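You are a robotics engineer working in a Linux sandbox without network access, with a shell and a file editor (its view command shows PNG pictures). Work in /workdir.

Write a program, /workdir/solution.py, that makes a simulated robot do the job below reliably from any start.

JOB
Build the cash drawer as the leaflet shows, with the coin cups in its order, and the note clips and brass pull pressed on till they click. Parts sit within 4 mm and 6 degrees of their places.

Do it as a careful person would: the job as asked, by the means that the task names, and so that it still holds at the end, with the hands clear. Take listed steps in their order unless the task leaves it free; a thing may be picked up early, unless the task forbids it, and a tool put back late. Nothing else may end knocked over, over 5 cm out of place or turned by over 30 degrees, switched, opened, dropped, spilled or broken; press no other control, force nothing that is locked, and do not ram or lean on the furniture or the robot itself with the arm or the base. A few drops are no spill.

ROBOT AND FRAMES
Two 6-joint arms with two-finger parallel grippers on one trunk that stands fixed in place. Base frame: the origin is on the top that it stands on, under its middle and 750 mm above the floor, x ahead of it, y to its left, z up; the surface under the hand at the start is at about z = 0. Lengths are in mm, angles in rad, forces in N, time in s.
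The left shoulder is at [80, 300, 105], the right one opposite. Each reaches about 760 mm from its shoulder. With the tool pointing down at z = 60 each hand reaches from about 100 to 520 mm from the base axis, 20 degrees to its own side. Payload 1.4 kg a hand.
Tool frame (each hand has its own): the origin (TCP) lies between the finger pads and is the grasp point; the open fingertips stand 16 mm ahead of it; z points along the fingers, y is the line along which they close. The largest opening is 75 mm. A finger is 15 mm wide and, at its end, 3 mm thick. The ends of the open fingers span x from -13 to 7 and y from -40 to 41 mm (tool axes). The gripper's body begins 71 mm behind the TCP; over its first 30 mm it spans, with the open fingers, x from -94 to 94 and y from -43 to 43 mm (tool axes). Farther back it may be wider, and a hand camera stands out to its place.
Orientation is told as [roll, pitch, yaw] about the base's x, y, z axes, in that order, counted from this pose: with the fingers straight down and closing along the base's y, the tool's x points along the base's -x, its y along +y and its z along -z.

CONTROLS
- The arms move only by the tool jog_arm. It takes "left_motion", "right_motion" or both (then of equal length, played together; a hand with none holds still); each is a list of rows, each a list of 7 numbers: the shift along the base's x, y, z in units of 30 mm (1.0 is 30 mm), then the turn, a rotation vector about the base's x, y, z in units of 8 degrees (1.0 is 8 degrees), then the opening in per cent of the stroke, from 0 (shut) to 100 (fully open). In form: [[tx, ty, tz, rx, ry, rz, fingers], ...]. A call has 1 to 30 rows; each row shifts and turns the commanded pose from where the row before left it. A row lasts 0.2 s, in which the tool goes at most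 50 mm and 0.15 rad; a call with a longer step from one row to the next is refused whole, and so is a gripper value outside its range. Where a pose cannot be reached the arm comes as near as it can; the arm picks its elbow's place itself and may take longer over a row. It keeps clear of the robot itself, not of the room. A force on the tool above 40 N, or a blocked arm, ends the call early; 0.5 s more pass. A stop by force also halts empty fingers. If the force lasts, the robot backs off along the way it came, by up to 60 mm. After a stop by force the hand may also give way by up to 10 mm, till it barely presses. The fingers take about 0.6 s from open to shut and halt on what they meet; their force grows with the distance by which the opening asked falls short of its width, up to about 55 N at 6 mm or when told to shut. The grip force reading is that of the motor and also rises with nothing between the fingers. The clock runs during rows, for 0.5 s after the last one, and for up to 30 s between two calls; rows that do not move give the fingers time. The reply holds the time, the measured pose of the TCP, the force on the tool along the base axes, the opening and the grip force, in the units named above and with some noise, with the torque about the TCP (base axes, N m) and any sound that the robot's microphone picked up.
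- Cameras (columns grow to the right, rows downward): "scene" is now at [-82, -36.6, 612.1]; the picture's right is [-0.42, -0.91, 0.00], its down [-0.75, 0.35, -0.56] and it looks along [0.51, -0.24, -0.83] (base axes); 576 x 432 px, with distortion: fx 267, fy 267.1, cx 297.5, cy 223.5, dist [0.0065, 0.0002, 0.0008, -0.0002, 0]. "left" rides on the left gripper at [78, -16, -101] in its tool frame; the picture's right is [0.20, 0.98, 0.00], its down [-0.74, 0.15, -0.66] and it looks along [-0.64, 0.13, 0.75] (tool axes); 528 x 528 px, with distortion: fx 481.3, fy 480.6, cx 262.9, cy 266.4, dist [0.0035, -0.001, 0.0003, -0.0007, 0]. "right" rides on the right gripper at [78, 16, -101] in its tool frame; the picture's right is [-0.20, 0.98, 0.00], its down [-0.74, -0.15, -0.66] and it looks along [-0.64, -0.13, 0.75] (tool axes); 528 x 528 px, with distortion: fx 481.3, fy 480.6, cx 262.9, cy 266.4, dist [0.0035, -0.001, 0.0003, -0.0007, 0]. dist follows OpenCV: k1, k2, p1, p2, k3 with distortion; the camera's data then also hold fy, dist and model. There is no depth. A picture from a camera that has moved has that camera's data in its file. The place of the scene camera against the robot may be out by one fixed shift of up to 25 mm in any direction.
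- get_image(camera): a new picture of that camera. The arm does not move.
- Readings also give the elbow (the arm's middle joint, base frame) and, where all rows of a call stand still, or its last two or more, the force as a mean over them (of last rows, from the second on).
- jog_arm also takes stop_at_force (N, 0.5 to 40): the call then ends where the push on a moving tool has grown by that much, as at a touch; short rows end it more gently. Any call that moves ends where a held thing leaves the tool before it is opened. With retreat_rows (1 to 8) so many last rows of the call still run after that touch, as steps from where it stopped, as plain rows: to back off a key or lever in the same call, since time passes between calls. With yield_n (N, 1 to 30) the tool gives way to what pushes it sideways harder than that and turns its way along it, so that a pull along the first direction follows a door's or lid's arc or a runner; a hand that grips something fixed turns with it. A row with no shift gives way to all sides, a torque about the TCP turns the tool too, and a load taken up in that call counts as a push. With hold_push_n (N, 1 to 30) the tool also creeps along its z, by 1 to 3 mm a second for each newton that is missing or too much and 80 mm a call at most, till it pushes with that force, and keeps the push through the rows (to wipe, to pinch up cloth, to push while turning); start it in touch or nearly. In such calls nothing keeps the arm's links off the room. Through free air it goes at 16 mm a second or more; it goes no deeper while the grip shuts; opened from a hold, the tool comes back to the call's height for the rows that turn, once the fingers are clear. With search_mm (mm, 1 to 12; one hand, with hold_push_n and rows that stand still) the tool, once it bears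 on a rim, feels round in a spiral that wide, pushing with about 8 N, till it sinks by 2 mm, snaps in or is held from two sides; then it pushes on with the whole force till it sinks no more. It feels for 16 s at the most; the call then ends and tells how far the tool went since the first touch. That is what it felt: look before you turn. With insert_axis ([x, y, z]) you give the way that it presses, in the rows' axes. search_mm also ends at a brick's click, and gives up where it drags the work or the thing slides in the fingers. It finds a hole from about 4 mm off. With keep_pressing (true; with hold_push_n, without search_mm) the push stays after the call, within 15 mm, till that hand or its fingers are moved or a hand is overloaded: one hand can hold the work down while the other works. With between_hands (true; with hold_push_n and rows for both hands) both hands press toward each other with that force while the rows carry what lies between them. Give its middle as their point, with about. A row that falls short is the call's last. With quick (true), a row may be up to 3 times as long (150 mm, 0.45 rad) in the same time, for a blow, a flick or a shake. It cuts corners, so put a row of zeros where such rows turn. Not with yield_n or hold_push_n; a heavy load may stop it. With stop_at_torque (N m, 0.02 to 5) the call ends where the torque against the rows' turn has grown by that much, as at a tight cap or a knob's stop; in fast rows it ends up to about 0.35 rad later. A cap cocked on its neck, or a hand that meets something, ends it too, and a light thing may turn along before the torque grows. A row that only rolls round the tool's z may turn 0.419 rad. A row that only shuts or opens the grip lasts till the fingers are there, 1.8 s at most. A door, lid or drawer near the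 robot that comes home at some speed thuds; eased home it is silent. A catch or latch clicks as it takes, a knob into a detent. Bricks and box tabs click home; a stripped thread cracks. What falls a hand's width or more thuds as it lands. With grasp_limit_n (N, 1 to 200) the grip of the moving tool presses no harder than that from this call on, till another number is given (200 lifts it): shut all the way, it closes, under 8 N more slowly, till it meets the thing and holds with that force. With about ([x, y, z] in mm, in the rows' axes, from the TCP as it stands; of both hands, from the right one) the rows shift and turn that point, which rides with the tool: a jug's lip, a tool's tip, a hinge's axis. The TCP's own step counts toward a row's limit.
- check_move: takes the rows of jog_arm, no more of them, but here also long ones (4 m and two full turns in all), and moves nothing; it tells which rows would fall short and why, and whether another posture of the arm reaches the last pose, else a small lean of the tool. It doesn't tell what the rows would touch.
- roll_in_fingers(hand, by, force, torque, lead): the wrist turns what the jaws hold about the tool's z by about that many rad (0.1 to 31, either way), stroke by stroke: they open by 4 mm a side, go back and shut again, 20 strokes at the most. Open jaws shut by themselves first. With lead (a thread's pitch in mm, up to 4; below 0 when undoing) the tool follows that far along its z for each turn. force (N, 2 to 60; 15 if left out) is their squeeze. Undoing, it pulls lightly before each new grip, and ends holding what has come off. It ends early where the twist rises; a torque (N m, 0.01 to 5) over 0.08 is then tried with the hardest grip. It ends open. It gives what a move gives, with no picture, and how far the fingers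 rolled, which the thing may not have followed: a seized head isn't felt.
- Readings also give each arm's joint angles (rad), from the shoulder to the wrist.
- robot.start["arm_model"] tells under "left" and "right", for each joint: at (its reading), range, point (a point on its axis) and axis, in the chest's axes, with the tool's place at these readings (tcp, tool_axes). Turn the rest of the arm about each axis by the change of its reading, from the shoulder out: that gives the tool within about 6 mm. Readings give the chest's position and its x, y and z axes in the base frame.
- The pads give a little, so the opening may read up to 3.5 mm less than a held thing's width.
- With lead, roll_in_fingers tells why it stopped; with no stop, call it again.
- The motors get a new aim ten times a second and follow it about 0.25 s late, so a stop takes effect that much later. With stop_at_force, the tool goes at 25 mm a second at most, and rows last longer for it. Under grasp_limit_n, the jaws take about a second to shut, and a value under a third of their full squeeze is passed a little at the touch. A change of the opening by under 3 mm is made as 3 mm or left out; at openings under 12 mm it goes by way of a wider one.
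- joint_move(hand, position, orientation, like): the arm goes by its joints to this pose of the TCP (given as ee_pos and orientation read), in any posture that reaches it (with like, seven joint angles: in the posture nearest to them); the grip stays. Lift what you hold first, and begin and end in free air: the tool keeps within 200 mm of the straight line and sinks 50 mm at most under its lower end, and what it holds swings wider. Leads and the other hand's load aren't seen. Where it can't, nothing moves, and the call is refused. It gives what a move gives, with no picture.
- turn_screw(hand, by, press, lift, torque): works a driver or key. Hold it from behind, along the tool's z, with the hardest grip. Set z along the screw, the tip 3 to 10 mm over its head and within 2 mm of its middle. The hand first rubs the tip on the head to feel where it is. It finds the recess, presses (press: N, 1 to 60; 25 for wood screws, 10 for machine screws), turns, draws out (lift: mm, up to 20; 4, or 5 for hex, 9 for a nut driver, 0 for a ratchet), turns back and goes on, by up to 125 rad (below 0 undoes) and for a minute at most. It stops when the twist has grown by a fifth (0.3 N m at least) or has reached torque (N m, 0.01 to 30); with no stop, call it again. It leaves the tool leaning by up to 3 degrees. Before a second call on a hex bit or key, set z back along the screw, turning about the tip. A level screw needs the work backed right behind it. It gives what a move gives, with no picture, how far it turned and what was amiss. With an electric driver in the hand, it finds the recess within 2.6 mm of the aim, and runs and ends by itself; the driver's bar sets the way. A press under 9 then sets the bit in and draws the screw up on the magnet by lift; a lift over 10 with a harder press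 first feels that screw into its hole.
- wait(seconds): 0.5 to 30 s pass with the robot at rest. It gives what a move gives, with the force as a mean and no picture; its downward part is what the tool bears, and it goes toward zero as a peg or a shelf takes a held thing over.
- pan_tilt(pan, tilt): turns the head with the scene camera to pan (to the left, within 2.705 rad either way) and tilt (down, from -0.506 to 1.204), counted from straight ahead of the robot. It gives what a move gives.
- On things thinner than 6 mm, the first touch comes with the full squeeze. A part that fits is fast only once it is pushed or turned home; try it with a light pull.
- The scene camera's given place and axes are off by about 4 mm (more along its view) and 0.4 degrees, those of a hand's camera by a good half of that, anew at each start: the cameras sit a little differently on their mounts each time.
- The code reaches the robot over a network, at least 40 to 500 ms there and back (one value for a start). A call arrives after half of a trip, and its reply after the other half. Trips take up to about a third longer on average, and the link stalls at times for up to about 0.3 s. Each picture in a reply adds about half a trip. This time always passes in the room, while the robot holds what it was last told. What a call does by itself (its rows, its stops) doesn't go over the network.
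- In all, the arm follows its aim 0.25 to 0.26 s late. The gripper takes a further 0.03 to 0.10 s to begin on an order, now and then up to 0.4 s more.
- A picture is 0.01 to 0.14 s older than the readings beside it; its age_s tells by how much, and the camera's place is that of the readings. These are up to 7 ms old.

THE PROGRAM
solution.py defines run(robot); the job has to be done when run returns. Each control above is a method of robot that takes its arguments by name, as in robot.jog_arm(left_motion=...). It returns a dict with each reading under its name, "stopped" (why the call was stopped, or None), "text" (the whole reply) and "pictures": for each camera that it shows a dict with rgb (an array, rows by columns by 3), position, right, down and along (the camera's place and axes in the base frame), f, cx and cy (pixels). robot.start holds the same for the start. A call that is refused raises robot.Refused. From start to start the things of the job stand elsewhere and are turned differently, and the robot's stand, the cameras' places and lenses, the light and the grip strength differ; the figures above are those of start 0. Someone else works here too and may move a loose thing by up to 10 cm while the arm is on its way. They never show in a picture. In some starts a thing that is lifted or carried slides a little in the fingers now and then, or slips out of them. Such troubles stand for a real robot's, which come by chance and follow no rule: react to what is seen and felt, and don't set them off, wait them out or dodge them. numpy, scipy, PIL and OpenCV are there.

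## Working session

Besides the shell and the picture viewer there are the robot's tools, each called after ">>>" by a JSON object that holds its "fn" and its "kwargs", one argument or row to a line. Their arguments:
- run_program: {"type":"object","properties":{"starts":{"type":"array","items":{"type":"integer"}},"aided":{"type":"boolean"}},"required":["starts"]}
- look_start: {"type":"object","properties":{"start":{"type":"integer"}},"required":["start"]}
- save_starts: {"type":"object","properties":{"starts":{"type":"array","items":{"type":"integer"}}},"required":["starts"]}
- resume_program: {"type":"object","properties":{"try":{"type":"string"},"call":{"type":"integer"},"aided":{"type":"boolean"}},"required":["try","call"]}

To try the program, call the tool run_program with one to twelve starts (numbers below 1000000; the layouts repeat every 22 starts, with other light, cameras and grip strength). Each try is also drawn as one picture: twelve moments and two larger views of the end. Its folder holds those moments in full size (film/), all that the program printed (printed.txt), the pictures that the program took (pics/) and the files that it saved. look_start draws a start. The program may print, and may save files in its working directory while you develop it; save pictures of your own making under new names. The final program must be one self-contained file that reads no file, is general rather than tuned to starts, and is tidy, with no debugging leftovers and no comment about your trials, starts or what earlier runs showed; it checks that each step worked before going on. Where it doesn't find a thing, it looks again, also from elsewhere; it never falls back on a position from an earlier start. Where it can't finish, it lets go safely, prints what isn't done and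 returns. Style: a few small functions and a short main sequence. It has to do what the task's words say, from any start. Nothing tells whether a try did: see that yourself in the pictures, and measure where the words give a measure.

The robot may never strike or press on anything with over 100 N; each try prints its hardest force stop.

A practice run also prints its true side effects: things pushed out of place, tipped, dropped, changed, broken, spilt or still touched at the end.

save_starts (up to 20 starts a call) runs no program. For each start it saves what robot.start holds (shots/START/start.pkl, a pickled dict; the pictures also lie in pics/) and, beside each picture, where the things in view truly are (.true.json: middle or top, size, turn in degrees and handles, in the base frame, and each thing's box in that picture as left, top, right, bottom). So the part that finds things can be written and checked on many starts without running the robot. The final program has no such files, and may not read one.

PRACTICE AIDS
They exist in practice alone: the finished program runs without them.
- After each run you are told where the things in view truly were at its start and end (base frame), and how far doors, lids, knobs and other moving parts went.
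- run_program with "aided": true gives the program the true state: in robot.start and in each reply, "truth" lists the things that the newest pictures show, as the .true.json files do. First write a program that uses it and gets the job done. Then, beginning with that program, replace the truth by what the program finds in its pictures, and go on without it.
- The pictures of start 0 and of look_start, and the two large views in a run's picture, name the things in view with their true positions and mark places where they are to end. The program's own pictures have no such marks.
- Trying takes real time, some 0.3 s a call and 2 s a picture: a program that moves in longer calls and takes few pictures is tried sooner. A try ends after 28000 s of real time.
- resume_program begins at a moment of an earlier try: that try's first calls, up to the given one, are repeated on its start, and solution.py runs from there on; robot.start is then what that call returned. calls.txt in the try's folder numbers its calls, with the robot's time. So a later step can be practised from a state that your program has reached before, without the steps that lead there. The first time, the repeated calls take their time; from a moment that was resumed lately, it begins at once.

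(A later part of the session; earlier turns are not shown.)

>>> {"fn": "run_program", "kwargs": {
  "starts": [25,44,51,53,54,57,59,60,61,63,64],
  "aided": true
}}

```text
start 25: the program ran to its end; ended at 2072 s after 1042 calls; force stops 0; side effects: none; picture: runs/038_start25/film.png
truly, at the start (base frame, mm): notched cross rail middle [346.0, -360.0, 23.0], turned -90.0 degrees; drawer divider middle [270.0, -360.0, 29.0], turned -90.0 degrees; drawer divider middle [308.0, -360.0, 29.0], turned -90.0 degrees; grooved back board middle [388.0, -360.0, 32.0], turned -90.0 degrees; oak drawer front middle [440.0, -360.0, 41.0], turned -90.0 degrees; coin cup middle [323.0, 330.0, 27.0], turned -13.0 degrees; coin cup middle [138.0, 175.0, 27.0], turned 38.0 degrees; coin cup middle [110.0, -30.0, 27.0], turned -17.0 degrees; coin cup middle [201.0, 259.0, 27.0], turned -103.0 degrees; coin cup middle [455.0, 172.0, 27.0], turned 77.0 degrees; coin cup middle [295.0, 215.0, 27.0], turned -43.0 degrees; note clip middle [426.0, 350.0, 34.0], turned -90.0 degrees; note clip middle [426.0, 300.0, 34.0], turned -90.0 degrees; note clip middle [426.0, 250.0, 34.0], turned -90.0 degrees; brass edge pull middle [180.0, 91.0, 9.0], turned 29.0 degrees; yellow plug middle [331.0, 400.0, 7.0], turned -90.0 degrees
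truly, at the end (base frame, mm): notched cross rail middle [297.0, -16.0, 25.0], turned -90.0 degrees; drawer divider middle [333.0, -62.0, 31.0], turned 0.0 degrees; drawer divider middle [333.0, 30.0, 31.0], turned 0.0 degrees; grooved back board middle [431.0, -15.0, 34.0], turned -90.0 degrees; oak drawer front middle [225.0, -15.0, 42.0], turned -90.0 degrees; coin cup middle [265.0, 99.0, 35.0], turned -90.0 degrees; coin cup middle [265.0, 55.0, 35.0], turned -90.0 degrees; coin cup middle [264.0, 5.0, 35.0], turned -87.0 degrees; coin cup middle [265.0, -38.0, 35.0], turned -89.0 degrees; coin cup middle [264.0, -86.0, 35.0], turned -90.0 degrees; coin cup middle [266.0, -128.0, 35.0], turned -90.0 degrees; note clip middle [392.0, -108.0, 44.0], turned -90.0 degrees; note clip middle [392.0, 76.0, 44.0], turned -89.0 degrees; note clip middle [392.0, -15.0, 44.0], turned -90.0 degrees; brass edge pull middle [218.0, -15.0, 65.0], turned -90.0 degrees; blue lead middle [238.0, 605.0, 3.0]
The cash drawer is built.
END t=2072 calls=1042 real=3943 cpu=357

start 44: the program ran to its end; ended at 1738 s after 900 calls; force stops 0; side effects: none; picture: runs/038_start44/film.png
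truly, at the start (base frame, mm): notched cross rail middle [346.0, -560.0, 23.0], turned -90.0 degrees; drawer divider middle [270.0, -560.0, 29.0], turned -90.0 degrees; drawer divider middle [308.0, -560.0, 29.0], turned -90.0 degrees; grooved back board middle [388.0, -560.0, 32.0], turned -90.0 degrees; oak drawer front middle [440.0, -560.0, 41.0], turned -90.0 degrees; coin cup middle [95.0, 53.0, 27.0], turned -154.0 degrees; coin cup middle [310.0, 141.0, 27.0], turned -92.0 degrees; coin cup middle [320.0, 43.0, 27.0], turned 139.0 degrees; coin cup middle [194.0, -11.0, 27.0], turned -81.0 degrees; coin cup middle [121.0, -109.0, 27.0], turned -78.0 degrees; coin cup middle [190.0, 93.0, 27.0], turned 108.0 degrees; note clip middle [426.0, 150.0, 34.0], turned -90.0 degrees; note clip middle [426.0, 100.0, 34.0], turned -90.0 degrees; note clip middle [426.0, 50.0, 34.0], turned -90.0 degrees; brass edge pull middle [455.0, -21.0, 9.0], turned 37.0 degrees; yellow plug middle [331.0, 280.0, 7.0], turned -90.0 degrees
truly, at the end (base frame, mm): notched cross rail middle [296.0, -216.0, 25.0], turned -90.0 degrees; drawer divider middle [332.0, -262.0, 31.0], turned 0.0 degrees; drawer divider middle [331.0, -170.0, 31.0], turned 0.0 degrees; grooved back board middle [430.0, -216.0, 34.0], turned -90.0 degrees; oak drawer front middle [224.0, -216.0, 42.0], turned -90.0 degrees; coin cup middle [264.0, -103.0, 35.0], turned -90.0 degrees; coin cup middle [264.0, -145.0, 35.0], turned -90.0 degrees; coin cup middle [265.0, -195.0, 35.0], turned -90.0 degrees; coin cup middle [264.0, -238.0, 35.0], turned -90.0 degrees; coin cup middle [264.0, -286.0, 35.0], turned -90.0 degrees; coin cup middle [264.0, -329.0, 35.0], turned -90.0 degrees; note clip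 middle [391.0, -308.0, 44.0], turned -90.0 degrees; note clip middle [391.0, -216.0, 44.0], turned -90.0 degrees; note clip middle [391.0, -124.0, 44.0], turned -89.0 degrees; brass edge pull middle [217.0, -216.0, 65.0], turned -90.0 degrees; blue lead middle [238.0, 405.0, 3.0]
The cash drawer is built.
END t=1738 calls=900 real=3310 cpu=294

start 51: the program ran to its end; ended at 1703 s after 914 calls; force stops 0; side effects: none; picture: runs/038_start51/film.png
truly, at the start (base frame, mm): notched cross rail middle [346.0, -260.0, 23.0], turned -90.0 degrees; drawer divider middle [270.0, -260.0, 29.0], turned -90.0 degrees; drawer divider middle [308.0, -260.0, 29.0], turned -90.0 degrees; grooved back board middle [388.0, -260.0, 32.0], turned -90.0 degrees; oak drawer front middle [440.0, -260.0, 41.0], turned -90.0 degrees; coin cup middle [258.0, 314.0, 27.0], turned 21.0 degrees; coin cup middle [328.0, 415.0, 27.0], turned -93.0 degrees; coin cup middle [336.0, 309.0, 27.0], turned 18.0 degrees; coin cup middle [140.0, 73.0, 27.0], turned 14.0 degrees; coin cup middle [186.0, 465.0, 27.0], turned -59.0 degrees; coin cup middle [451.0, 286.0, 27.0], turned 13.0 degrees; note clip middle [426.0, 450.0, 34.0], turned -90.0 degrees; note clip middle [426.0, 400.0, 34.0], turned -90.0 degrees; note clip middle [426.0, 350.0, 34.0], turned -90.0 degrees; brass edge pull middle [173.0, 167.0, 9.0], turned 1.0 degrees; wire brush middle [610.0, 310.0, 120.0], turned -90.0 degrees
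truly, at the end (base frame, mm): notched cross rail middle [298.0, 86.0, 25.0], turned -90.0 degrees; drawer divider middle [333.0, 40.0, 31.0], turned -1.0 degrees; drawer divider middle [334.0, 132.0, 31.0], turned -1.0 degrees; grooved back board middle [432.0, 84.0, 34.0], turned -90.0 degrees; oak drawer front middle [226.0, 86.0, 42.0], turned -90.0 degrees; coin cup middle [267.0, 200.0, 35.0], turned -90.0 degrees; coin cup middle [266.0, 158.0, 35.0], turned -90.0 degrees; coin cup middle [267.0, 108.0, 35.0], turned -90.0 degrees; coin cup middle [267.0, 66.0, 35.0], turned -90.0 degrees; coin cup middle [266.0, 16.0, 35.0], turned -90.0 degrees; coin cup middle [265.0, -27.0, 35.0], turned -90.0 degrees; note clip middle [392.0, -8.0, 44.0], turned -90.0 degrees; note clip middle [394.0, 176.0, 44.0], turned -90.0 degrees; note clip middle [393.0, 84.0, 44.0], turned -90.0 degrees; brass edge pull middle [219.0, 86.0, 65.0], turned -90.0 degrees; blue lead middle [238.0, 705.0, 3.0]
The cash drawer is built.
END t=1703 calls=914 real=3346 cpu=300

start 53: the program ran to its end; ended at 1716 s after 774 calls; force stops 0; side effects: none; picture: runs/038_start53/film.png
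truly, at the start (base frame, mm): notched cross rail middle [346.0, -560.0, 23.0], turned -90.0 degrees; drawer divider middle [270.0, -560.0, 29.0], turned -90.0 degrees; drawer divider middle [308.0, -560.0, 29.0], turned -90.0 degrees; grooved back board middle [388.0, -560.0, 32.0], turned -90.0 degrees; oak drawer front middle [440.0, -560.0, 41.0], turned -90.0 degrees; coin cup middle [331.0, 141.0, 27.0], turned -34.0 degrees; coin cup middle [151.0, 82.0, 27.0], turned -2.0 degrees; coin cup middle [342.0, -7.0, 27.0], turned -2.0 degrees; coin cup middle [235.0, 136.0, 27.0], turned 40.0 degrees; coin cup middle [262.0, 53.0, 27.0], turned -103.0 degrees; coin cup middle [164.0, -207.0, 27.0], turned -122.0 degrees; note clip middle [426.0, 150.0, 34.0], turned -90.0 degrees; note clip middle [426.0, 100.0, 34.0], turned -90.0 degrees; note clip middle [426.0, 50.0, 34.0], turned -90.0 degrees; brass edge pull middle [167.0, -25.0, 9.0], turned -155.0 degrees; yellow plug middle [331.0, 280.0, 7.0], turned -90.0 degrees
truly, at the end (base frame, mm): notched cross rail middle [296.0, -216.0, 25.0], turned -90.0 degrees; drawer divider middle [332.0, -261.0, 31.0], turned 0.0 degrees; drawer divider middle [332.0, -169.0, 31.0], turned 1.0 degrees; grooved back board middle [431.0, -214.0, 34.0], turned -90.0 degrees; oak drawer front middle [225.0, -215.0, 42.0], turned -90.0 degrees; coin cup middle [264.0, -101.0, 35.0], turned -90.0 degrees; coin cup middle [265.0, -145.0, 35.0], turned -90.0 degrees; coin cup middle [265.0, -194.0, 35.0], turned -90.0 degrees; coin cup middle [265.0, -236.0, 35.0], turned -90.0 degrees; coin cup middle [263.0, -287.0, 35.0], turned -90.0 degrees; coin cup middle [264.0, -329.0, 35.0], turned -90.0 degrees; note clip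 middle [392.0, -306.0, 44.0], turned -90.0 degrees; note clip middle [392.0, -218.0, 44.0], turned -85.0 degrees; note clip middle [392.0, -122.0, 44.0], turned -90.0 degrees; brass edge pull middle [218.0, -215.0, 65.0], turned -90.0 degrees; blue lead middle [238.0, 405.0, 3.0]
The cash drawer is built.
END t=1716 calls=774 real=3122 cpu=255

start 54: the program ran to its end; ended at 2173 s after 1107 calls; force stops 0; side effects: none; picture: runs/038_start54/film.png
truly, at the start (base frame, mm): notched cross rail middle [346.0, -510.0, 23.0], turned -90.0 degrees; drawer divider middle [270.0, -510.0, 29.0], turned -90.0 degrees; drawer divider middle [308.0, -510.0, 29.0], turned -90.0 degrees; grooved back board middle [388.0, -510.0, 32.0], turned -90.0 degrees; oak drawer front middle [440.0, -510.0, 41.0], turned -90.0 degrees; coin cup middle [320.0, 203.0, 27.0], turned -93.0 degrees; coin cup middle [297.0, 45.0, 27.0], turned 96.0 degrees; coin cup middle [158.0, -254.0, 27.0], turned -140.0 degrees; coin cup middle [71.0, 112.0, 27.0], turned 40.0 degrees; coin cup middle [118.0, -139.0, 27.0], turned -31.0 degrees; coin cup middle [151.0, -50.0, 27.0], turned 140.0 degrees; note clip middle [426.0, 200.0, 34.0], turned -90.0 degrees; note clip middle [426.0, 150.0, 34.0], turned -90.0 degrees; note clip middle [426.0, 100.0, 34.0], turned -90.0 degrees; brass edge pull middle [255.0, 118.0, 9.0], turned -32.0 degrees; yellow plug middle [331.0, 330.0, 7.0], turned -90.0 degrees
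truly, at the end (base frame, mm): notched cross rail middle [297.0, -166.0, 25.0], turned -90.0 degrees; drawer divider middle [333.0, -212.0, 31.0], turned 1.0 degrees; drawer divider middle [332.0, -120.0, 31.0], turned 1.0 degrees; grooved back board middle [432.0, -165.0, 34.0], turned -90.0 degrees; oak drawer front middle [226.0, -166.0, 42.0], turned -90.0 degrees; coin cup middle [265.0, -52.0, 35.0], turned -90.0 degrees; coin cup middle [265.0, -94.0, 35.0], turned -90.0 degrees; coin cup middle [266.0, -145.0, 35.0], turned -90.0 degrees; coin cup middle [266.0, -187.0, 35.0], turned -90.0 degrees; coin cup middle [265.0, -237.0, 35.0], turned -90.0 degrees; coin cup middle [266.0, -280.0, 35.0], turned -90.0 degrees; note clip middle [392.0, -74.0, 44.0], turned -89.0 degrees; note clip middle [393.0, -257.0, 44.0], turned -90.0 degrees; note clip middle [392.0, -166.0, 44.0], turned -89.0 degrees; brass edge pull middle [219.0, -166.0, 65.0], turned -90.0 degrees; blue lead middle [238.0, 455.0, 3.0]
The cash drawer is built.
END t=2173 calls=1107 real=4051 cpu=337

start 57: the program ran to its end; ended at 1631 s after 777 calls; force stops 0; side effects: none; picture: runs/038_start57/film.png
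truly, at the start (base frame, mm): notched cross rail middle [346.0, -610.0, 23.0], turned -90.0 degrees; drawer divider middle [270.0, -610.0, 29.0], turned -90.0 degrees; drawer divider middle [308.0, -610.0, 29.0], turned -90.0 degrees; grooved back board middle [388.0, -610.0, 32.0], turned -90.0 degrees; oak drawer front middle [440.0, -610.0, 41.0], turned -90.0 degrees; coin cup middle [320.0, 99.0, 27.0], turned 84.0 degrees; coin cup middle [160.0, 162.0, 27.0], turned 9.0 degrees; coin cup middle [319.0, -51.0, 27.0], turned -88.0 degrees; coin cup middle [87.0, -80.0, 27.0], turned 108.0 degrees; coin cup middle [190.0, -29.0, 27.0], turned -43.0 degrees; coin cup middle [159.0, -256.0, 27.0], turned -93.0 degrees; note clip middle [426.0, 100.0, 34.0], turned -90.0 degrees; note clip middle [426.0, 50.0, 34.0], turned -90.0 degrees; note clip middle [426.0, 0.0, 34.0], turned -90.0 degrees; brass edge pull middle [384.0, -77.0, 15.0], turned -87.0 degrees; cash drawer case middle [339.0, -265.0, 30.0], turned -90.0 degrees
truly, at the end (base frame, mm): notched cross rail middle [296.0, -265.0, 25.0], turned -90.0 degrees; drawer divider middle [332.0, -311.0, 31.0], turned 0.0 degrees; drawer divider middle [332.0, -219.0, 31.0], turned 0.0 degrees; grooved back board middle [431.0, -265.0, 34.0], turned -90.0 degrees; oak drawer front middle [225.0, -266.0, 42.0], turned -90.0 degrees; coin cup middle [265.0, -152.0, 35.0], turned -90.0 degrees; coin cup middle [264.0, -195.0, 35.0], turned -90.0 degrees; coin cup middle [265.0, -245.0, 35.0], turned -90.0 degrees; coin cup middle [265.0, -286.0, 35.0], turned -90.0 degrees; coin cup middle [265.0, -335.0, 35.0], turned -90.0 degrees; coin cup middle [265.0, -380.0, 35.0], turned -90.0 degrees; note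 clip middle [392.0, -357.0, 44.0], turned -90.0 degrees; note clip middle [392.0, -265.0, 44.0], turned -90.0 degrees; note clip middle [392.0, -173.0, 44.0], turned -90.0 degrees; brass edge pull middle [219.0, -266.0, 65.0], turned -90.0 degrees; blue lead middle [238.0, 355.0, 3.0]
The cash drawer is built.
END t=1630 calls=777 real=2906 cpu=243

start 59: the program ran to its end; ended at 2576 s after 1457 calls; force stops 0; side effects: none; picture: runs/038_start59/film.png
truly, at the start (base frame, mm): notched cross rail middle [346.0, -510.0, 23.0], turned -90.0 degrees; drawer divider middle [270.0, -510.0, 29.0], turned -90.0 degrees; drawer divider middle [308.0, -510.0, 29.0], turned -90.0 degrees; grooved back board middle [388.0, -510.0, 32.0], turned -90.0 degrees; oak drawer front middle [440.0, -510.0, 41.0], turned -90.0 degrees; coin cup middle [264.0, 196.0, 27.0], turned 6.0 degrees; coin cup middle [231.0, 87.0, 27.0], turned 50.0 degrees; coin cup middle [148.0, -251.0, 27.0], turned -73.0 degrees; coin cup middle [143.0, 49.0, 27.0], turned 108.0 degrees; coin cup middle [324.0, 113.0, 27.0], turned -66.0 degrees; coin cup middle [135.0, -87.0, 27.0], turned 2.0 degrees; note clip middle [426.0, 200.0, 34.0], turned -90.0 degrees; note clip middle [426.0, 150.0, 34.0], turned -90.0 degrees; note clip middle [426.0, 100.0, 34.0], turned -90.0 degrees; brass edge pull middle [409.0, 43.0, 23.0], turned -90.0 degrees; yellow plug middle [331.0, 330.0, 7.0], turned -90.0 degrees
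truly, at the end (base frame, mm): notched cross rail middle [296.0, -166.0, 25.0], turned -90.0 degrees; drawer divider middle [332.0, -211.0, 31.0], turned 1.0 degrees; drawer divider middle [332.0, -120.0, 31.0], turned 1.0 degrees; grooved back board middle [431.0, -164.0, 34.0], turned -90.0 degrees; oak drawer front middle [225.0, -165.0, 42.0], turned -90.0 degrees; coin cup middle [264.0, -54.0, 35.0], turned -87.0 degrees; coin cup middle [264.0, -97.0, 35.0], turned -89.0 degrees; coin cup middle [265.0, -145.0, 35.0], turned -90.0 degrees; coin cup middle [264.0, -186.0, 35.0], turned -90.0 degrees; coin cup middle [264.0, -236.0, 35.0], turned -90.0 degrees; coin cup middle [265.0, -278.0, 35.0], turned -90.0 degrees; note clip middle [392.0, -73.0, 44.0], turned -90.0 degrees; note clip middle [392.0, -256.0, 44.0], turned -90.0 degrees; note clip middle [392.0, -164.0, 44.0], turned -90.0 degrees; brass edge pull middle [218.0, -165.0, 65.0], turned -90.0 degrees; blue lead middle [238.0, 455.0, 3.0]
The cash drawer is built.
END t=2576 calls=1457 real=5250 cpu=442

start 60: the program ran to its end; ended at 2539 s after 1301 calls; force stops 0; side effects: none; picture: runs/038_start60/film.png
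truly, at the start (base frame, mm): notched cross rail middle [346.0, -460.0, 23.0], turned -90.0 degrees; drawer divider middle [270.0, -460.0, 29.0], turned -90.0 degrees; drawer divider middle [308.0, -460.0, 29.0], turned -90.0 degrees; grooved back board middle [388.0, -460.0, 32.0], turned -90.0 degrees; oak drawer front middle [440.0, -460.0, 41.0], turned -90.0 degrees; coin cup middle [38.0, 132.0, 27.0], turned -76.0 degrees; coin cup middle [221.0, 215.0, 27.0], turned 36.0 degrees; coin cup middle [242.0, 125.0, 27.0], turned -4.0 degrees; coin cup middle [151.0, -46.0, 27.0], turned -59.0 degrees; coin cup middle [311.0, 173.0, 27.0], turned -89.0 degrees; coin cup middle [125.0, 108.0, 27.0], turned 24.0 degrees; note clip middle [426.0, 250.0, 34.0], turned -90.0 degrees; note clip middle [426.0, 200.0, 34.0], turned -90.0 degrees; note clip middle [426.0, 150.0, 34.0], turned -90.0 degrees; brass edge pull middle [409.0, 93.0, 23.0], turned -90.0 degrees; yellow plug middle [331.0, 300.0, 7.0], turned -90.0 degrees
truly, at the end (base frame, mm): notched cross rail middle [298.0, -115.0, 25.0], turned -90.0 degrees; drawer divider middle [333.0, -162.0, 31.0], turned -1.0 degrees; drawer divider middle [334.0, -70.0, 31.0], turned 0.0 degrees; grooved back board middle [432.0, -117.0, 34.0], turned -90.0 degrees; oak drawer front middle [226.0, -115.0, 42.0], turned -90.0 degrees; coin cup middle [266.0, -3.0, 35.0], turned -88.0 degrees; coin cup middle [266.0, -45.0, 35.0], turned -90.0 degrees; coin cup middle [265.0, -94.0, 35.0], turned -90.0 degrees; coin cup middle [266.0, -137.0, 35.0], turned -90.0 degrees; coin cup middle [265.0, -185.0, 35.0], turned -90.0 degrees; coin cup middle [265.0, -227.0, 35.0], turned -90.0 degrees; note clip middle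 [393.0, -117.0, 44.0], turned -90.0 degrees; note clip middle [394.0, -25.0, 44.0], turned -90.0 degrees; note clip middle [393.0, -209.0, 44.0], turned -90.0 degrees; brass edge pull middle [219.0, -115.0, 65.0], turned -91.0 degrees; blue lead middle [238.0, 505.0, 3.0]
The cash drawer is built.
END t=2538 calls=1301 real=4963 cpu=406

start 61: the program ran to its end; ended at 1821 s after 848 calls; force stops 0; side effects: none; picture: runs/038_start61/film.png
truly, at the start (base frame, mm): notched cross rail middle [346.0, -510.0, 23.0], turned -90.0 degrees; drawer divider middle [270.0, -510.0, 29.0], turned -90.0 degrees; drawer divider middle [308.0, -510.0, 29.0], turned -90.0 degrees; grooved back board middle [388.0, -510.0, 32.0], turned -90.0 degrees; oak drawer front middle [440.0, -510.0, 41.0], turned -90.0 degrees; coin cup middle [115.0, -7.0, 27.0], turned 63.0 degrees; coin cup middle [120.0, -159.0, 27.0], turned 66.0 degrees; coin cup middle [275.0, 37.0, 27.0], turned 65.0 degrees; coin cup middle [42.0, 100.0, 27.0], turned 28.0 degrees; coin cup middle [123.0, 140.0, 27.0], turned -8.0 degrees; coin cup middle [205.0, 121.0, 27.0], turned -130.0 degrees; note clip middle [426.0, 200.0, 34.0], turned -90.0 degrees; note clip middle [426.0, 150.0, 34.0], turned -90.0 degrees; note clip middle [426.0, 100.0, 34.0], turned -90.0 degrees; brass edge pull middle [497.0, -139.0, 9.0], turned -3.0 degrees; yellow plug middle [331.0, 330.0, 7.0], turned -90.0 degrees
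truly, at the end (base frame, mm): notched cross rail middle [296.0, -166.0, 25.0], turned -90.0 degrees; drawer divider middle [332.0, -211.0, 31.0], turned 0.0 degrees; drawer divider middle [332.0, -120.0, 31.0], turned 0.0 degrees; grooved back board middle [431.0, -165.0, 34.0], turned -90.0 degrees; oak drawer front middle [225.0, -166.0, 42.0], turned -90.0 degrees; coin cup middle [265.0, -51.0, 35.0], turned -90.0 degrees; coin cup middle [264.0, -96.0, 35.0], turned -90.0 degrees; coin cup middle [265.0, -144.0, 35.0], turned -90.0 degrees; coin cup middle [265.0, -188.0, 35.0], turned -90.0 degrees; coin cup middle [263.0, -236.0, 35.0], turned -91.0 degrees; coin cup middle [263.0, -278.0, 35.0], turned -91.0 degrees; note clip middle [392.0, -258.0, 44.0], turned -90.0 degrees; note clip middle [391.0, -74.0, 44.0], turned -90.0 degrees; note clip middle [392.0, -165.0, 44.0], turned -90.0 degrees; brass edge pull middle [218.0, -166.0, 65.0], turned -90.0 degrees; blue lead middle [238.0, 455.0, 3.0]
The cash drawer is built.
END t=1820 calls=848 real=3315 cpu=284

start 63: the program ran to its end; ended at 1505 s after 778 calls; force stops 0; side effects: none; picture: runs/038_start63/film.png
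truly, at the start (base frame, mm): notched cross rail middle [346.0, -560.0, 23.0], turned -90.0 degrees; drawer divider middle [270.0, -560.0, 29.0], turned -90.0 degrees; drawer divider middle [308.0, -560.0, 29.0], turned -90.0 degrees; grooved back board middle [388.0, -560.0, 32.0], turned -90.0 degrees; oak drawer front middle [440.0, -560.0, 41.0], turned -90.0 degrees; coin cup middle [270.0, 148.0, 27.0], turned -109.0 degrees; coin cup middle [93.0, -65.0, 27.0], turned 140.0 degrees; coin cup middle [267.0, -15.0, 27.0], turned 25.0 degrees; coin cup middle [155.0, -232.0, 27.0], turned 103.0 degrees; coin cup middle [267.0, 58.0, 27.0], turned -96.0 degrees; coin cup middle [138.0, 27.0, 27.0], turned 154.0 degrees; note clip middle [426.0, 150.0, 34.0], turned -90.0 degrees; note clip middle [426.0, 100.0, 34.0], turned -90.0 degrees; note clip middle [426.0, 50.0, 34.0], turned -90.0 degrees; brass edge pull middle [409.0, -7.0, 23.0], turned -90.0 degrees; yellow plug middle [331.0, 280.0, 7.0], turned -90.0 degrees
truly, at the end (base frame, mm): notched cross rail middle [296.0, -214.0, 25.0], turned -90.0 degrees; drawer divider middle [332.0, -260.0, 31.0], turned 0.0 degrees; drawer divider middle [332.0, -168.0, 31.0], turned 0.0 degrees; grooved back board middle [430.0, -215.0, 34.0], turned -90.0 degrees; oak drawer front middle [225.0, -215.0, 42.0], turned -90.0 degrees; coin cup middle [265.0, -102.0, 35.0], turned -90.0 degrees; coin cup middle [265.0, -144.0, 35.0], turned -90.0 degrees; coin cup middle [265.0, -191.0, 35.0], turned -90.0 degrees; coin cup middle [265.0, -233.0, 35.0], turned -90.0 degrees; coin cup middle [265.0, -286.0, 35.0], turned -91.0 degrees; coin cup middle [264.0, -329.0, 35.0], turned -91.0 degrees; note clip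 middle [391.0, -306.0, 44.0], turned -90.0 degrees; note clip middle [391.0, -215.0, 44.0], turned -90.0 degrees; note clip middle [392.0, -122.0, 44.0], turned -90.0 degrees; brass edge pull middle [218.0, -215.0, 65.0], turned -90.0 degrees; blue lead middle [238.0, 405.0, 3.0]
The cash drawer is built.
END t=1505 calls=778 real=2860 cpu=243

start 64: the program ran to its end; ended at 1952 s after 812 calls; force stops 0; side effects: none; picture: runs/038_start64/film.png
truly, at the start (base frame, mm): notched cross rail middle [346.0, -360.0, 23.0], turned -90.0 degrees; drawer divider middle [270.0, -360.0, 29.0], turned -90.0 degrees; drawer divider middle [308.0, -360.0, 29.0], turned -90.0 degrees; grooved back board middle [388.0, -360.0, 32.0], turned -90.0 degrees; oak drawer front middle [440.0, -360.0, 41.0], turned -90.0 degrees; coin cup middle [159.0, 271.0, 27.0], turned -76.0 degrees; coin cup middle [316.0, 295.0, 27.0], turned 174.0 degrees; coin cup middle [279.0, 209.0, 27.0], turned -106.0 degrees; coin cup middle [241.0, 291.0, 27.0], turned 0.0 degrees; coin cup middle [124.0, 97.0, 27.0], turned 180.0 degrees; coin cup middle [131.0, 10.0, 27.0], turned 49.0 degrees; note clip middle [426.0, 350.0, 34.0], turned -90.0 degrees; note clip middle [426.0, 300.0, 34.0], turned -90.0 degrees; note clip middle [426.0, 250.0, 34.0], turned -90.0 degrees; brass edge pull middle [409.0, 193.0, 23.0], turned -90.0 degrees; yellow plug middle [331.0, 400.0, 7.0], turned -90.0 degrees
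truly, at the end (base frame, mm): notched cross rail middle [297.0, -16.0, 25.0], turned -90.0 degrees; drawer divider middle [334.0, -61.0, 31.0], turned 1.0 degrees; drawer divider middle [333.0, 31.0, 31.0], turned 1.0 degrees; grooved back board middle [432.0, -14.0, 34.0], turned -90.0 degrees; oak drawer front middle [226.0, -16.0, 42.0], turned -90.0 degrees; coin cup middle [265.0, 98.0, 35.0], turned -90.0 degrees; coin cup middle [266.0, 55.0, 35.0], turned -90.0 degrees; coin cup middle [266.0, 6.0, 35.0], turned -90.0 degrees; coin cup middle [266.0, -36.0, 35.0], turned -90.0 degrees; coin cup middle [265.0, -86.0, 35.0], turned -89.0 degrees; coin cup middle [267.0, -128.0, 35.0], turned -90.0 degrees; note clip middle [393.0, -14.0, 44.0], turned -90.0 degrees; note clip middle [392.0, 77.0, 44.0], turned -89.0 degrees; note clip middle [394.0, -106.0, 44.0], turned -90.0 degrees; brass edge pull middle [219.0, -16.0, 65.0], turned -90.0 degrees; blue lead middle [238.0, 605.0, 3.0]
The cash drawer is built.
END t=1951 calls=812 real=3402 cpu=277
```

```bash
cd /workdir; python st.py 038 8; for d in runs/038*; do echo == $d; grep -h "^[a-z ]*: \|^Stopped\|Traceback" $d/log.txt | cut -c1-150 | sort | uniq -c | sort -rn | head -12; done
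```

```text
back bo 11 direct 11 0.6,2.2/2 0.6,-0.4/-0 -0.1,-0.0/0 0.4,0.4/0 0.6,0.3/-0 0.3,-0.3/0 0.4,0.3/0 0.7,0.4/0
brass p 11 direct 11 -0.2,-0.5/2 -0.8,-0.0/2 0.2,-0.8/3 -0.1,0.0/3 -0.5,0.5/2 -0.0,0.1/2 -0.9,-0.1/4 -1.1,-0.5/4
cross r 11 direct 11 0.6,0.6/-2 -0.0,0.0/-2 0.4,2.3/-1 0.1,0.2/-3 0.5,1.6/-1 -0.1,0.1/-2 0.4,0.5/-2 0.3,0.4/-2
cup 77 direct 58 0.6,0.1/-0 0.5,-0.6/-0 0.4,-0.8/-1 0.1,-0.0/-1 0.6,-0.8/-1 0.4,-1.1/1 1.0,1.2/-0 0.6,-0.6/-1
    25 L16 [727]  B30(0.1,-2.6)x16>(0.3,-6.2) end 0.2,-4.1/-1
    25 L24 [805]  B34(0.0,2.7)x7>(0.3,-3.8) end 0.9,-4.9/-1
    51 L8 [724]  B33(-0.3,2.0)x1>(1.1,-1.5) end 0.8,-0.7/-1
    53 R8 [523]  B33(2.3,-1.4)x1>(-1.9,-0.4) end -1.5,-1.3/-0
    59 L24 [489]  B29(0.9,-4.4)x16 FAIL end 2.4,-7.4/33
    59 L24 [598]  B29(0.2,-4.7)x16 FAIL end 2.1,-6.3/33
    59 L24 [699]  B29(0.1,-4.5)x16 FAIL end 2.2,-4.3/29
    59 L24 [837]  B29(0.5,-4.9)x16 FAIL end 2.4,-6.9/33
    59 L24 [940]  B30(0.0,-4.3)x16 FAIL end 1.7,-7.5/33
    59 L24 [1050]  B30(-0.1,-4.3)x16 FAIL end 3.1,-6.7/34
    59 R16 [1105]  B29(1.3,2.3)x1>(-1.5,-1.3) end -0.1,0.0/-1
    60 L16 [475]  B28(0.0,-4.9)x16 FAIL end 2.4,-6.2/33
    60 L16 [576]  B28(-0.6,-0.6)x16 FAIL end 1.2,-6.5/33
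    60 L16 [681]  B29(0.8,-5.0)x16 FAIL end 2.4,-5.4/32
    60 L16 [811]  B29(0.5,-4.7)x16 FAIL end 2.3,-6.6/33
    60 L16 [919]  B28(0.4,-0.7)x16>(-0.4,-5.8) end 0.4,-3.5/-1
    60 L24 [969]  B34(0.1,3.1)x2>(-0.6,-1.3) end -0.2,-1.0/-0
    61 R8 [590]  B33(2.4,-0.9)x1>(-1.2,0.8) end -0.0,0.7/-1
    64 R0 [578]  B33(1.7,-1.1)x1>(-1.8,-1.0) end -1.6,-1.7/-0
divider 22 direct 19 0.8,0.0/3 2.3,0.2/0 0.8,-0.4/1 0.9,0.5/1 1.6,-0.5/0 1.2,-0.0/-0 0.5,-0.5/1 1.6,-0.4/-0
    44 R0 [277]  B47(0.0,1.0)x1>(-0.7,-0.1) end 1.2,-0.1/-1
    51 L0 [340]  B15(-2.7,1.0)x9>(2.4,-1.5) end 2.5,-1.9/-1
    59 R0 [243]  B47(0.4,0.2)x1>(-2.6,-0.7) B16(-3.1,-1.2)x1>(0.6,-1.3) end 1.1,-1.2/0
note cl 35 direct 32 2.0,0.1/-0 0.8,-0.2/1 2.8,-1.0/4 0.7,-0.7/-0 2.2,-0.3/1 1.6,-0.4/-0 1.2,-0.7/0 1.3,-0.5/1
    25 L40 [921]  B10(9.2,-5.3)x1>(1.3,-0.3) end 2.4,0.3/1
    44 R0 [817]  B8(2.8,0.1)x2>(1.2,-1.2) end 0.9,-0.9/-1
    54 R40 [961]  B8(1.7,-0.8)x3>(2.0,-0.4) end 2.9,-0.0/4
oak fro 18 direct 9 -2.8,-1.0/68 0.2,1.0/69 -0.2,0.4/2 -0.5,0.1/2 -0.5,0.8/2 -0.9,0.6/2 -0.5,0.5/2 -0.6,0.8/2
    44 R8 [359]  B54(-0.2,-1.2)x6>(-7.3,-2.0) end -8.3,-2.5/1
    44 R8 [390]  B54(0.1,0.0)x1>(-1.2,-0.2) end -0.6,0.6/2
    51 R16 [508]  B55(-0.0,0.6)x16 FAIL end -0.2,5.8/56
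    53 R16 [332]  B54(-0.7,-0.8)x2>(-0.8,0.6) end -0.3,0.4/2
    54 R8 [345]  B55(-1.9,-0.5)x8>(-8.1,-4.2) end -8.8,-5.6/2
    54 R8 [438]  B54(-1.7,-1.9)x16 FAIL end -0.5,5.0/55
    54 R8 [541]  B54(-1.3,-1.0)x16 FAIL end -1.3,-6.9/54
    57 R24 [305]  B32(-0.3,1.0)x1>(-0.5,0.6) end -0.2,0.5/3
    63 R8 [352]  B50(0.2,1.9)x7>(-1.1,1.0) B14(-0.5,1.5)x1>(0.0,0.8) end -0.1,1.3/2
== runs/038_start25
      2 oak front: it does not go in
      1 oak front: the right arm was stopped: stopped in row 5 (right hand): the held thing left the tool; the commanded pose is now the measured one
== runs/038_start44
      1 white cup: it is not where it was
      1 brass pull: it does not show in the hand
== runs/038_start51
== runs/038_start53
      1 brass pull: the right arm was stopped: stopped in row 7 (right hand): the held thing left the tool; the commanded pose is now the measured one
== runs/038_start54
      1 oak front: it does not go in
== runs/038_start57
== runs/038_start59
      2 yellow cup: it does not go in
== runs/038_start60
      1 yellow cup: it does not go in
== runs/038_start61
      1 brass pull: the hand does not get to it
      1 blue cup: the hand does not get to it
== runs/038_start63
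== runs/038_start64
      1 white cup: the fingers shut to 0.0 mm
```

```bash
cd /workdir; awk '/^LEG.*cup/{n++} n>=1' runs/038_start59/log.txt | grep -v "^  fit\|^$" | cut -c1-190 | sed -n 1,75p
```

```text
LEG white cup  left grasp 11 tilt 16 skew 0 -> home tilt 16 1s
   over [337] T(0.2 -5.3 -0.1|0 t0) C(-2.4 2.6)
 hold [341] width 3.0 (-1.3 -0.1 -0.5 | 0.23 -0.42 -0.07)
   in hand [343] (1.4 0.0 0.0 | -0.24 0.13 0.15) off (0.9 250.0 20.5 | -0.25 -0.42 95.90) T(0.2 -5.0 -0.4|0 t0) C(-2.3 2.6)
   in hand [346] (1.4 0.1 -0.1 | -0.20 0.40 0.15) off (0.9 -1.9 84.4 | 0.38 0.11 0.15) T(1.6 -2.3 1.7|-0 t1) C(-2.3 2.7)
   in hand [348] (1.5 0.1 -0.3 | -0.19 0.52 0.13) off (-0.6 -0.9 71.2 | 0.38 0.36 0.01) T(1.9 -2.4 0.8|0 t1) C(-2.2 2.8)
   step [351] [0. 0.] top 65.6 (0.0 -0.4 65.6 | 0.13 0.10 -0.07) F 5 -6 2 
   step [352] [0. 0.] top 55.6 (-0.4 0.5 55.3 | 0.42 0.33 -0.06) F 5 -8 3 
   step [353] [0. 0.] top 44.3 (-0.4 -0.5 44.1 | 0.30 0.34 -0.17) F 4 -7 2 
   step [354] [0. 0.] top 31.9 (-0.3 0.3 31.7 | 0.30 0.25 -0.12) F 6 -9 2 
   step [355] [0. 0.] top 21.6 (-0.7 -0.4 21.5 | 0.12 0.16 -0.14) F 5 -7 3 
   step [356] [0. 0.] top 13.9 (0.1 -0.2 13.8 | 0.01 0.18 -0.02) F 4 -5 2 
   step [357] [0. 0.] top 4.5 (-0.6 0.0 4.4 | 0.13 0.08 -0.04) F 3 -4 2 
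   in hand [359] (1.5 0.1 -0.5 | -0.24 0.63 0.08) off (1.1 -2.0 -0.1 | -0.19 -0.30 -0.07) T(1.4 -2.6 1.1|0 t0) C(-2.1 2.9)
   step [359] [0. 0.] top 0.1 (1.1 -2.0 -0.1 | -0.19 -0.30 -0.07) F -1 -1 1 T(1.4 -2.6 1.1|0 t0) C(-2.1 2.9)
   in hand [361] (1.6 0.1 -0.7 | -0.24 0.67 0.02) off (1.1 -1.9 -0.1 | -0.74 -0.65 0.02) T(1.6 -3.0 0.1|0 t1) C(-2.1 2.9)
   step [361] [0. 0.] top 0.4 (1.1 -1.9 -0.1 | -0.74 -0.65 0.02) F 5 -6 5 T(1.6 -3.0 0.1|0 t1) C(-2.1 2.9)
   WORKED to 0.4 [361] (1.1 -1.9 -0.1 | -0.74 -0.65 0.02)
 PLACED [366] True False (1.1 -1.9 -0.8 | 0.09 -0.28 0.13) 2.4 T(1.0 -3.1 0.8|0 t0) C(-1.8 3.3)
CHECKPOINT FITTED white cup 366 t=711
LEG yellow cup  left grasp 13 tilt 24 skew 0 -> home tilt 24 1s
   over [375] T(0.5 -4.6 -0.3|0 t0) C(-2.0 3.2)
 hold [378] width 3.0 (0.7 -0.6 -0.5 | 0.26 0.09 0.02)
   in hand [380] (-0.7 0.1 0.5 | -0.02 -0.40 0.15) off (-33.4 183.1 20.5 | -0.25 -0.49 139.38) T(0.9 -3.9 -0.5|1 t0) C(-2.0 3.2)
   in hand [384] (-0.6 0.1 0.5 | 0.03 -0.21 0.23) off (0.6 0.1 83.6 | 0.59 -0.10 -0.43) T(1.7 -1.8 1.4|1 t1) C(-2.0 3.2)
   in hand [386] (-0.7 0.1 0.5 | 0.05 -0.21 0.28) off (-0.7 0.3 73.5 | 0.67 0.35 -0.00) T(1.8 -1.9 0.6|0 t1) C(-2.0 3.2)
   step [390] [0. 0.] top 64.8 (0.1 0.2 64.7 | 0.23 -0.03 0.10) F 5 -8 4 
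   step [391] [0. 0.] top 53.5 (-0.5 -0.4 53.4 | 0.11 0.09 -0.03) F 6 -8 3 
   step [392] [0. 0.] top 42.5 (-0.2 0.9 42.3 | 0.34 0.21 0.06) F 6 -9 3 
   step [393] [0. 0.] top 33.5 (-0.3 -1.0 33.5 | 0.10 0.02 0.05) F 5 -7 2 
   in hand [395] (-0.6 0.1 0.4 | 0.08 -0.13 0.24) off (0.6 -2.4 28.8 | -0.55 -0.02 -0.17) T(1.7 -1.9 1.2|0 t1) C(-2.0 3.3)
   step [395] [0. 0.] top 29.0 (0.6 -2.4 28.8 | -0.55 -0.02 -0.17) F 5 -8 5 T(1.7 -1.9 1.2|0 t1) C(-2.0 3.3)
   in hand [397] (-0.6 0.1 0.3 | 0.09 -0.12 0.20) off (0.9 -4.0 28.9 | -1.50 -0.33 0.10) T(1.6 -2.6 1.1|0 t2) C(-1.9 3.3)
   step [397] [0. 0.] top 29.6 (0.9 -4.0 28.9 | -1.50 -0.33 0.10) F 5 -6 4 T(1.6 -2.6 1.1|0 t2) C(-1.9 3.3)
   in hand [399] (-0.5 0.1 0.3 | 0.08 -0.07 0.18) off (0.9 -4.4 28.5 | -1.00 -0.10 0.17) T(1.4 -2.0 1.5|-0 t1) C(-1.9 3.2)
   step [399] [ 0.79 -3.61] top 28.9 (0.9 -4.4 28.5 | -1.00 -0.10 0.17) F -5 8 -1 T(1.4 -2.0 1.5|-0 t1) C(-1.9 3.2)
   peck [399] [-1.05  1.82]
   in hand [405] (-0.4 0.1 0.1 | 0.06 0.07 0.14) off (0.0 -3.9 28.9 | -1.20 -0.02 -0.17) T(1.3 -2.6 1.1|0 t1) C(-1.9 3.3)
   step [405] [-1.05  1.82] top 29.3 (0.0 -3.9 28.9 | -1.20 -0.02 -0.17) F 4 -6 8 T(1.3 -2.6 1.1|0 t1) C(-1.9 3.3)
   peck [405] [1.05 1.82]
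   in hand [409] (-0.3 0.1 -0.1 | 0.07 0.19 0.13) off (0.4 -1.4 29.4 | -0.61 -0.10 -0.28) T(0.9 -2.8 0.6|0 t1) C(-1.9 3.3)
   step [409] [1.05 1.82] top 29.7 (0.4 -1.4 29.4 | -0.61 -0.10 -0.28) F 3 -5 6 T(0.9 -2.8 0.6|0 t1) C(-1.9 3.3)
   peck [409] [-2.1  0. ]
   in hand [413] (-0.3 0.1 -0.2 | 0.09 0.17 0.11) off (0.1 -0.7 29.4 | -0.31 -0.12 0.29) T(1.2 -2.4 0.7|1 t1) C(-1.9 3.3)
   step [413] [-2.1  0. ] top 29.5 (0.1 -0.7 29.4 | -0.31 -0.12 0.29) F 4 -5 7 T(1.2 -2.4 0.7|1 t1) C(-1.9 3.3)
   peck [413] [2.1 0. ]
   in hand [417] (-0.3 0.1 -0.2 | 0.04 0.21 0.11) off (0.5 -1.7 29.4 | -0.22 -0.06 -0.33) T(1.8 -2.3 0.7|0 t0) C(-1.9 3.3)
   step [417] [2.1 0. ] top 29.5 (0.5 -1.7 29.4 | -0.22 -0.06 -0.33) F 3 -4 4 T(1.8 -2.3 0.7|0 t0) C(-1.9 3.3)
   peck [417] [-1.05 -1.82]
   in hand [423] (-0.2 0.1 -0.3 | 0.01 0.23 0.11) off (0.4 -2.2 29.5 | -0.24 -0.02 0.16) T(1.9 -2.8 0.6|-0 t0) C(-1.9 3.3)
   step [423] [-1.05 -1.82] top 29.6 (0.4 -2.2 29.5 | -0.24 -0.02 0.16) F 1 -2 6 T(1.9 -2.8 0.6|-0 t0) C(-1.9 3.3)
   peck [423] [ 1.05 -1.82]
   in hand [429] (-0.2 0.1 -0.4 | -0.03 0.23 0.09) off (1.0 -3.3 29.7 | -0.57 -0.10 -0.02) T(1.3 -2.8 0.3|0 t1) C(-1.9 3.3)
   step [429] [ 1.05 -1.82] top 29.9 (1.0 -3.3 29.7 | -0.57 -0.10 -0.02) F 4 -7 6 T(1.3 -2.8 0.3|0 t1) C(-1.9 3.3)
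   peck [429] [0.  3.7]
   in hand [435] (-0.2 0.1 -0.4 | -0.03 0.27 0.04) off (-0.3 1.0 29.8 | -0.30 -0.02 0.03) T(0.7 -3.0 0.2|0 t1) C(-1.9 3.3)
   step [435] [0.  3.7] top 29.9 (-0.3 1.0 29.8 | -0.30 -0.02 0.03) F 3 -4 8 T(0.7 -3.0 0.2|0 t1) C(-1.9 3.3)
   peck [435] [-3.2   1.85]
   in hand [441] (-0.1 0.2 -0.5 | -0.05 0.27 -0.01) off (-1.2 1.2 29.8 | -0.61 -0.24 0.19) T(1.6 -3.4 0.2|-0 t1) C(-2.0 3.3)
   step [441] [-3.2   1.85] top 30.1 (-1.2 1.2 29.8 | -0.61 -0.24 0.19) F 5 -6 8 T(1.6 -3.4 0.2|-0 t1) C(-2.0 3.3)
   peck [441] [3.2  1.85]
   in hand [447] (-0.1 0.2 -0.5 | -0.05 0.29 -0.06) off (1.7 -1.0 29.7 | -0.83 -0.15 -0.16) T(1.7 -3.3 0.3|0 t1) C(-2.0 3.3)
   step [447] [3.2  1.85] top 30.1 (1.7 -1.0 29.7 | -0.83 -0.15 -0.16) F 4 -5 7 T(1.7 -3.3 0.3|0 t1) C(-2.0 3.3)
   peck [447] [-3.2  -1.85]
   in hand [453] (-0.1 0.2 -0.5 | -0.01 0.30 -0.07) off (-1.4 -3.8 29.5 | -0.66 -0.08 0.15) T(1.7 -3.4 0.5|-0 t1) C(-2.0 3.3)
   step [453] [-3.2  -1.85] top 29.8 (-1.4 -3.8 29.5 | -0.66 -0.08 0.15) F 3 -4 6 T(1.7 -3.4 0.5|-0 t1) C(-2.0 3.3)
   peck [453] [ 3.2  -1.85]
   in hand [459] (-0.2 0.2 -0.3 | 0.02 0.30 -0.10) off (1.4 -3.6 29.2 | -0.21 0.12 -0.19) T(1.9 -2.5 0.8|0 t0) C(-2.0 3.3)
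   step [459] [ 3.2  -1.85] top 29.4 (1.4 -3.6 29.2 | -0.21 0.12 -0.19) F 3 -4 6 T(1.9 -2.5 0.8|0 t0) C(-2.0 3.3)
   peck [459] [ 0.  -3.7]
   in hand [465] (-0.1 0.2 -0.4 | -0.01 0.37 -0.09) off (2.1 -3.9 29.3 | -0.11 -0.04 0.29) T(1.3 -3.1 0.7|-0 t0) C(-2.0 3.3)
   step [465] [ 0.  -3.7] top 29.3 (2.1 -3.9 29.3 | -0.11 -0.04 0.29) F 6 -5 7 T(1.3 -3.1 0.7|-0 t0) C(-2.0 3.3)
   peck [465] [-4.5  0. ]
   in hand [471] (-0.1 0.2 -0.4 | -0.07 0.37 -0.07) off (-1.8 -2.1 29.9 | -0.99 -0.83 0.08) T(0.5 -3.3 1.2|0 t1) C(-2.0 3.3)
   step [471] [-4.5  0. ] top 30.6 (-1.8 -2.1 29.9 | -0.99 -0.83 0.08) F 3 -6 4 T(0.5 -3.3 1.2|0 t1) C(-2.0 3.3)
```

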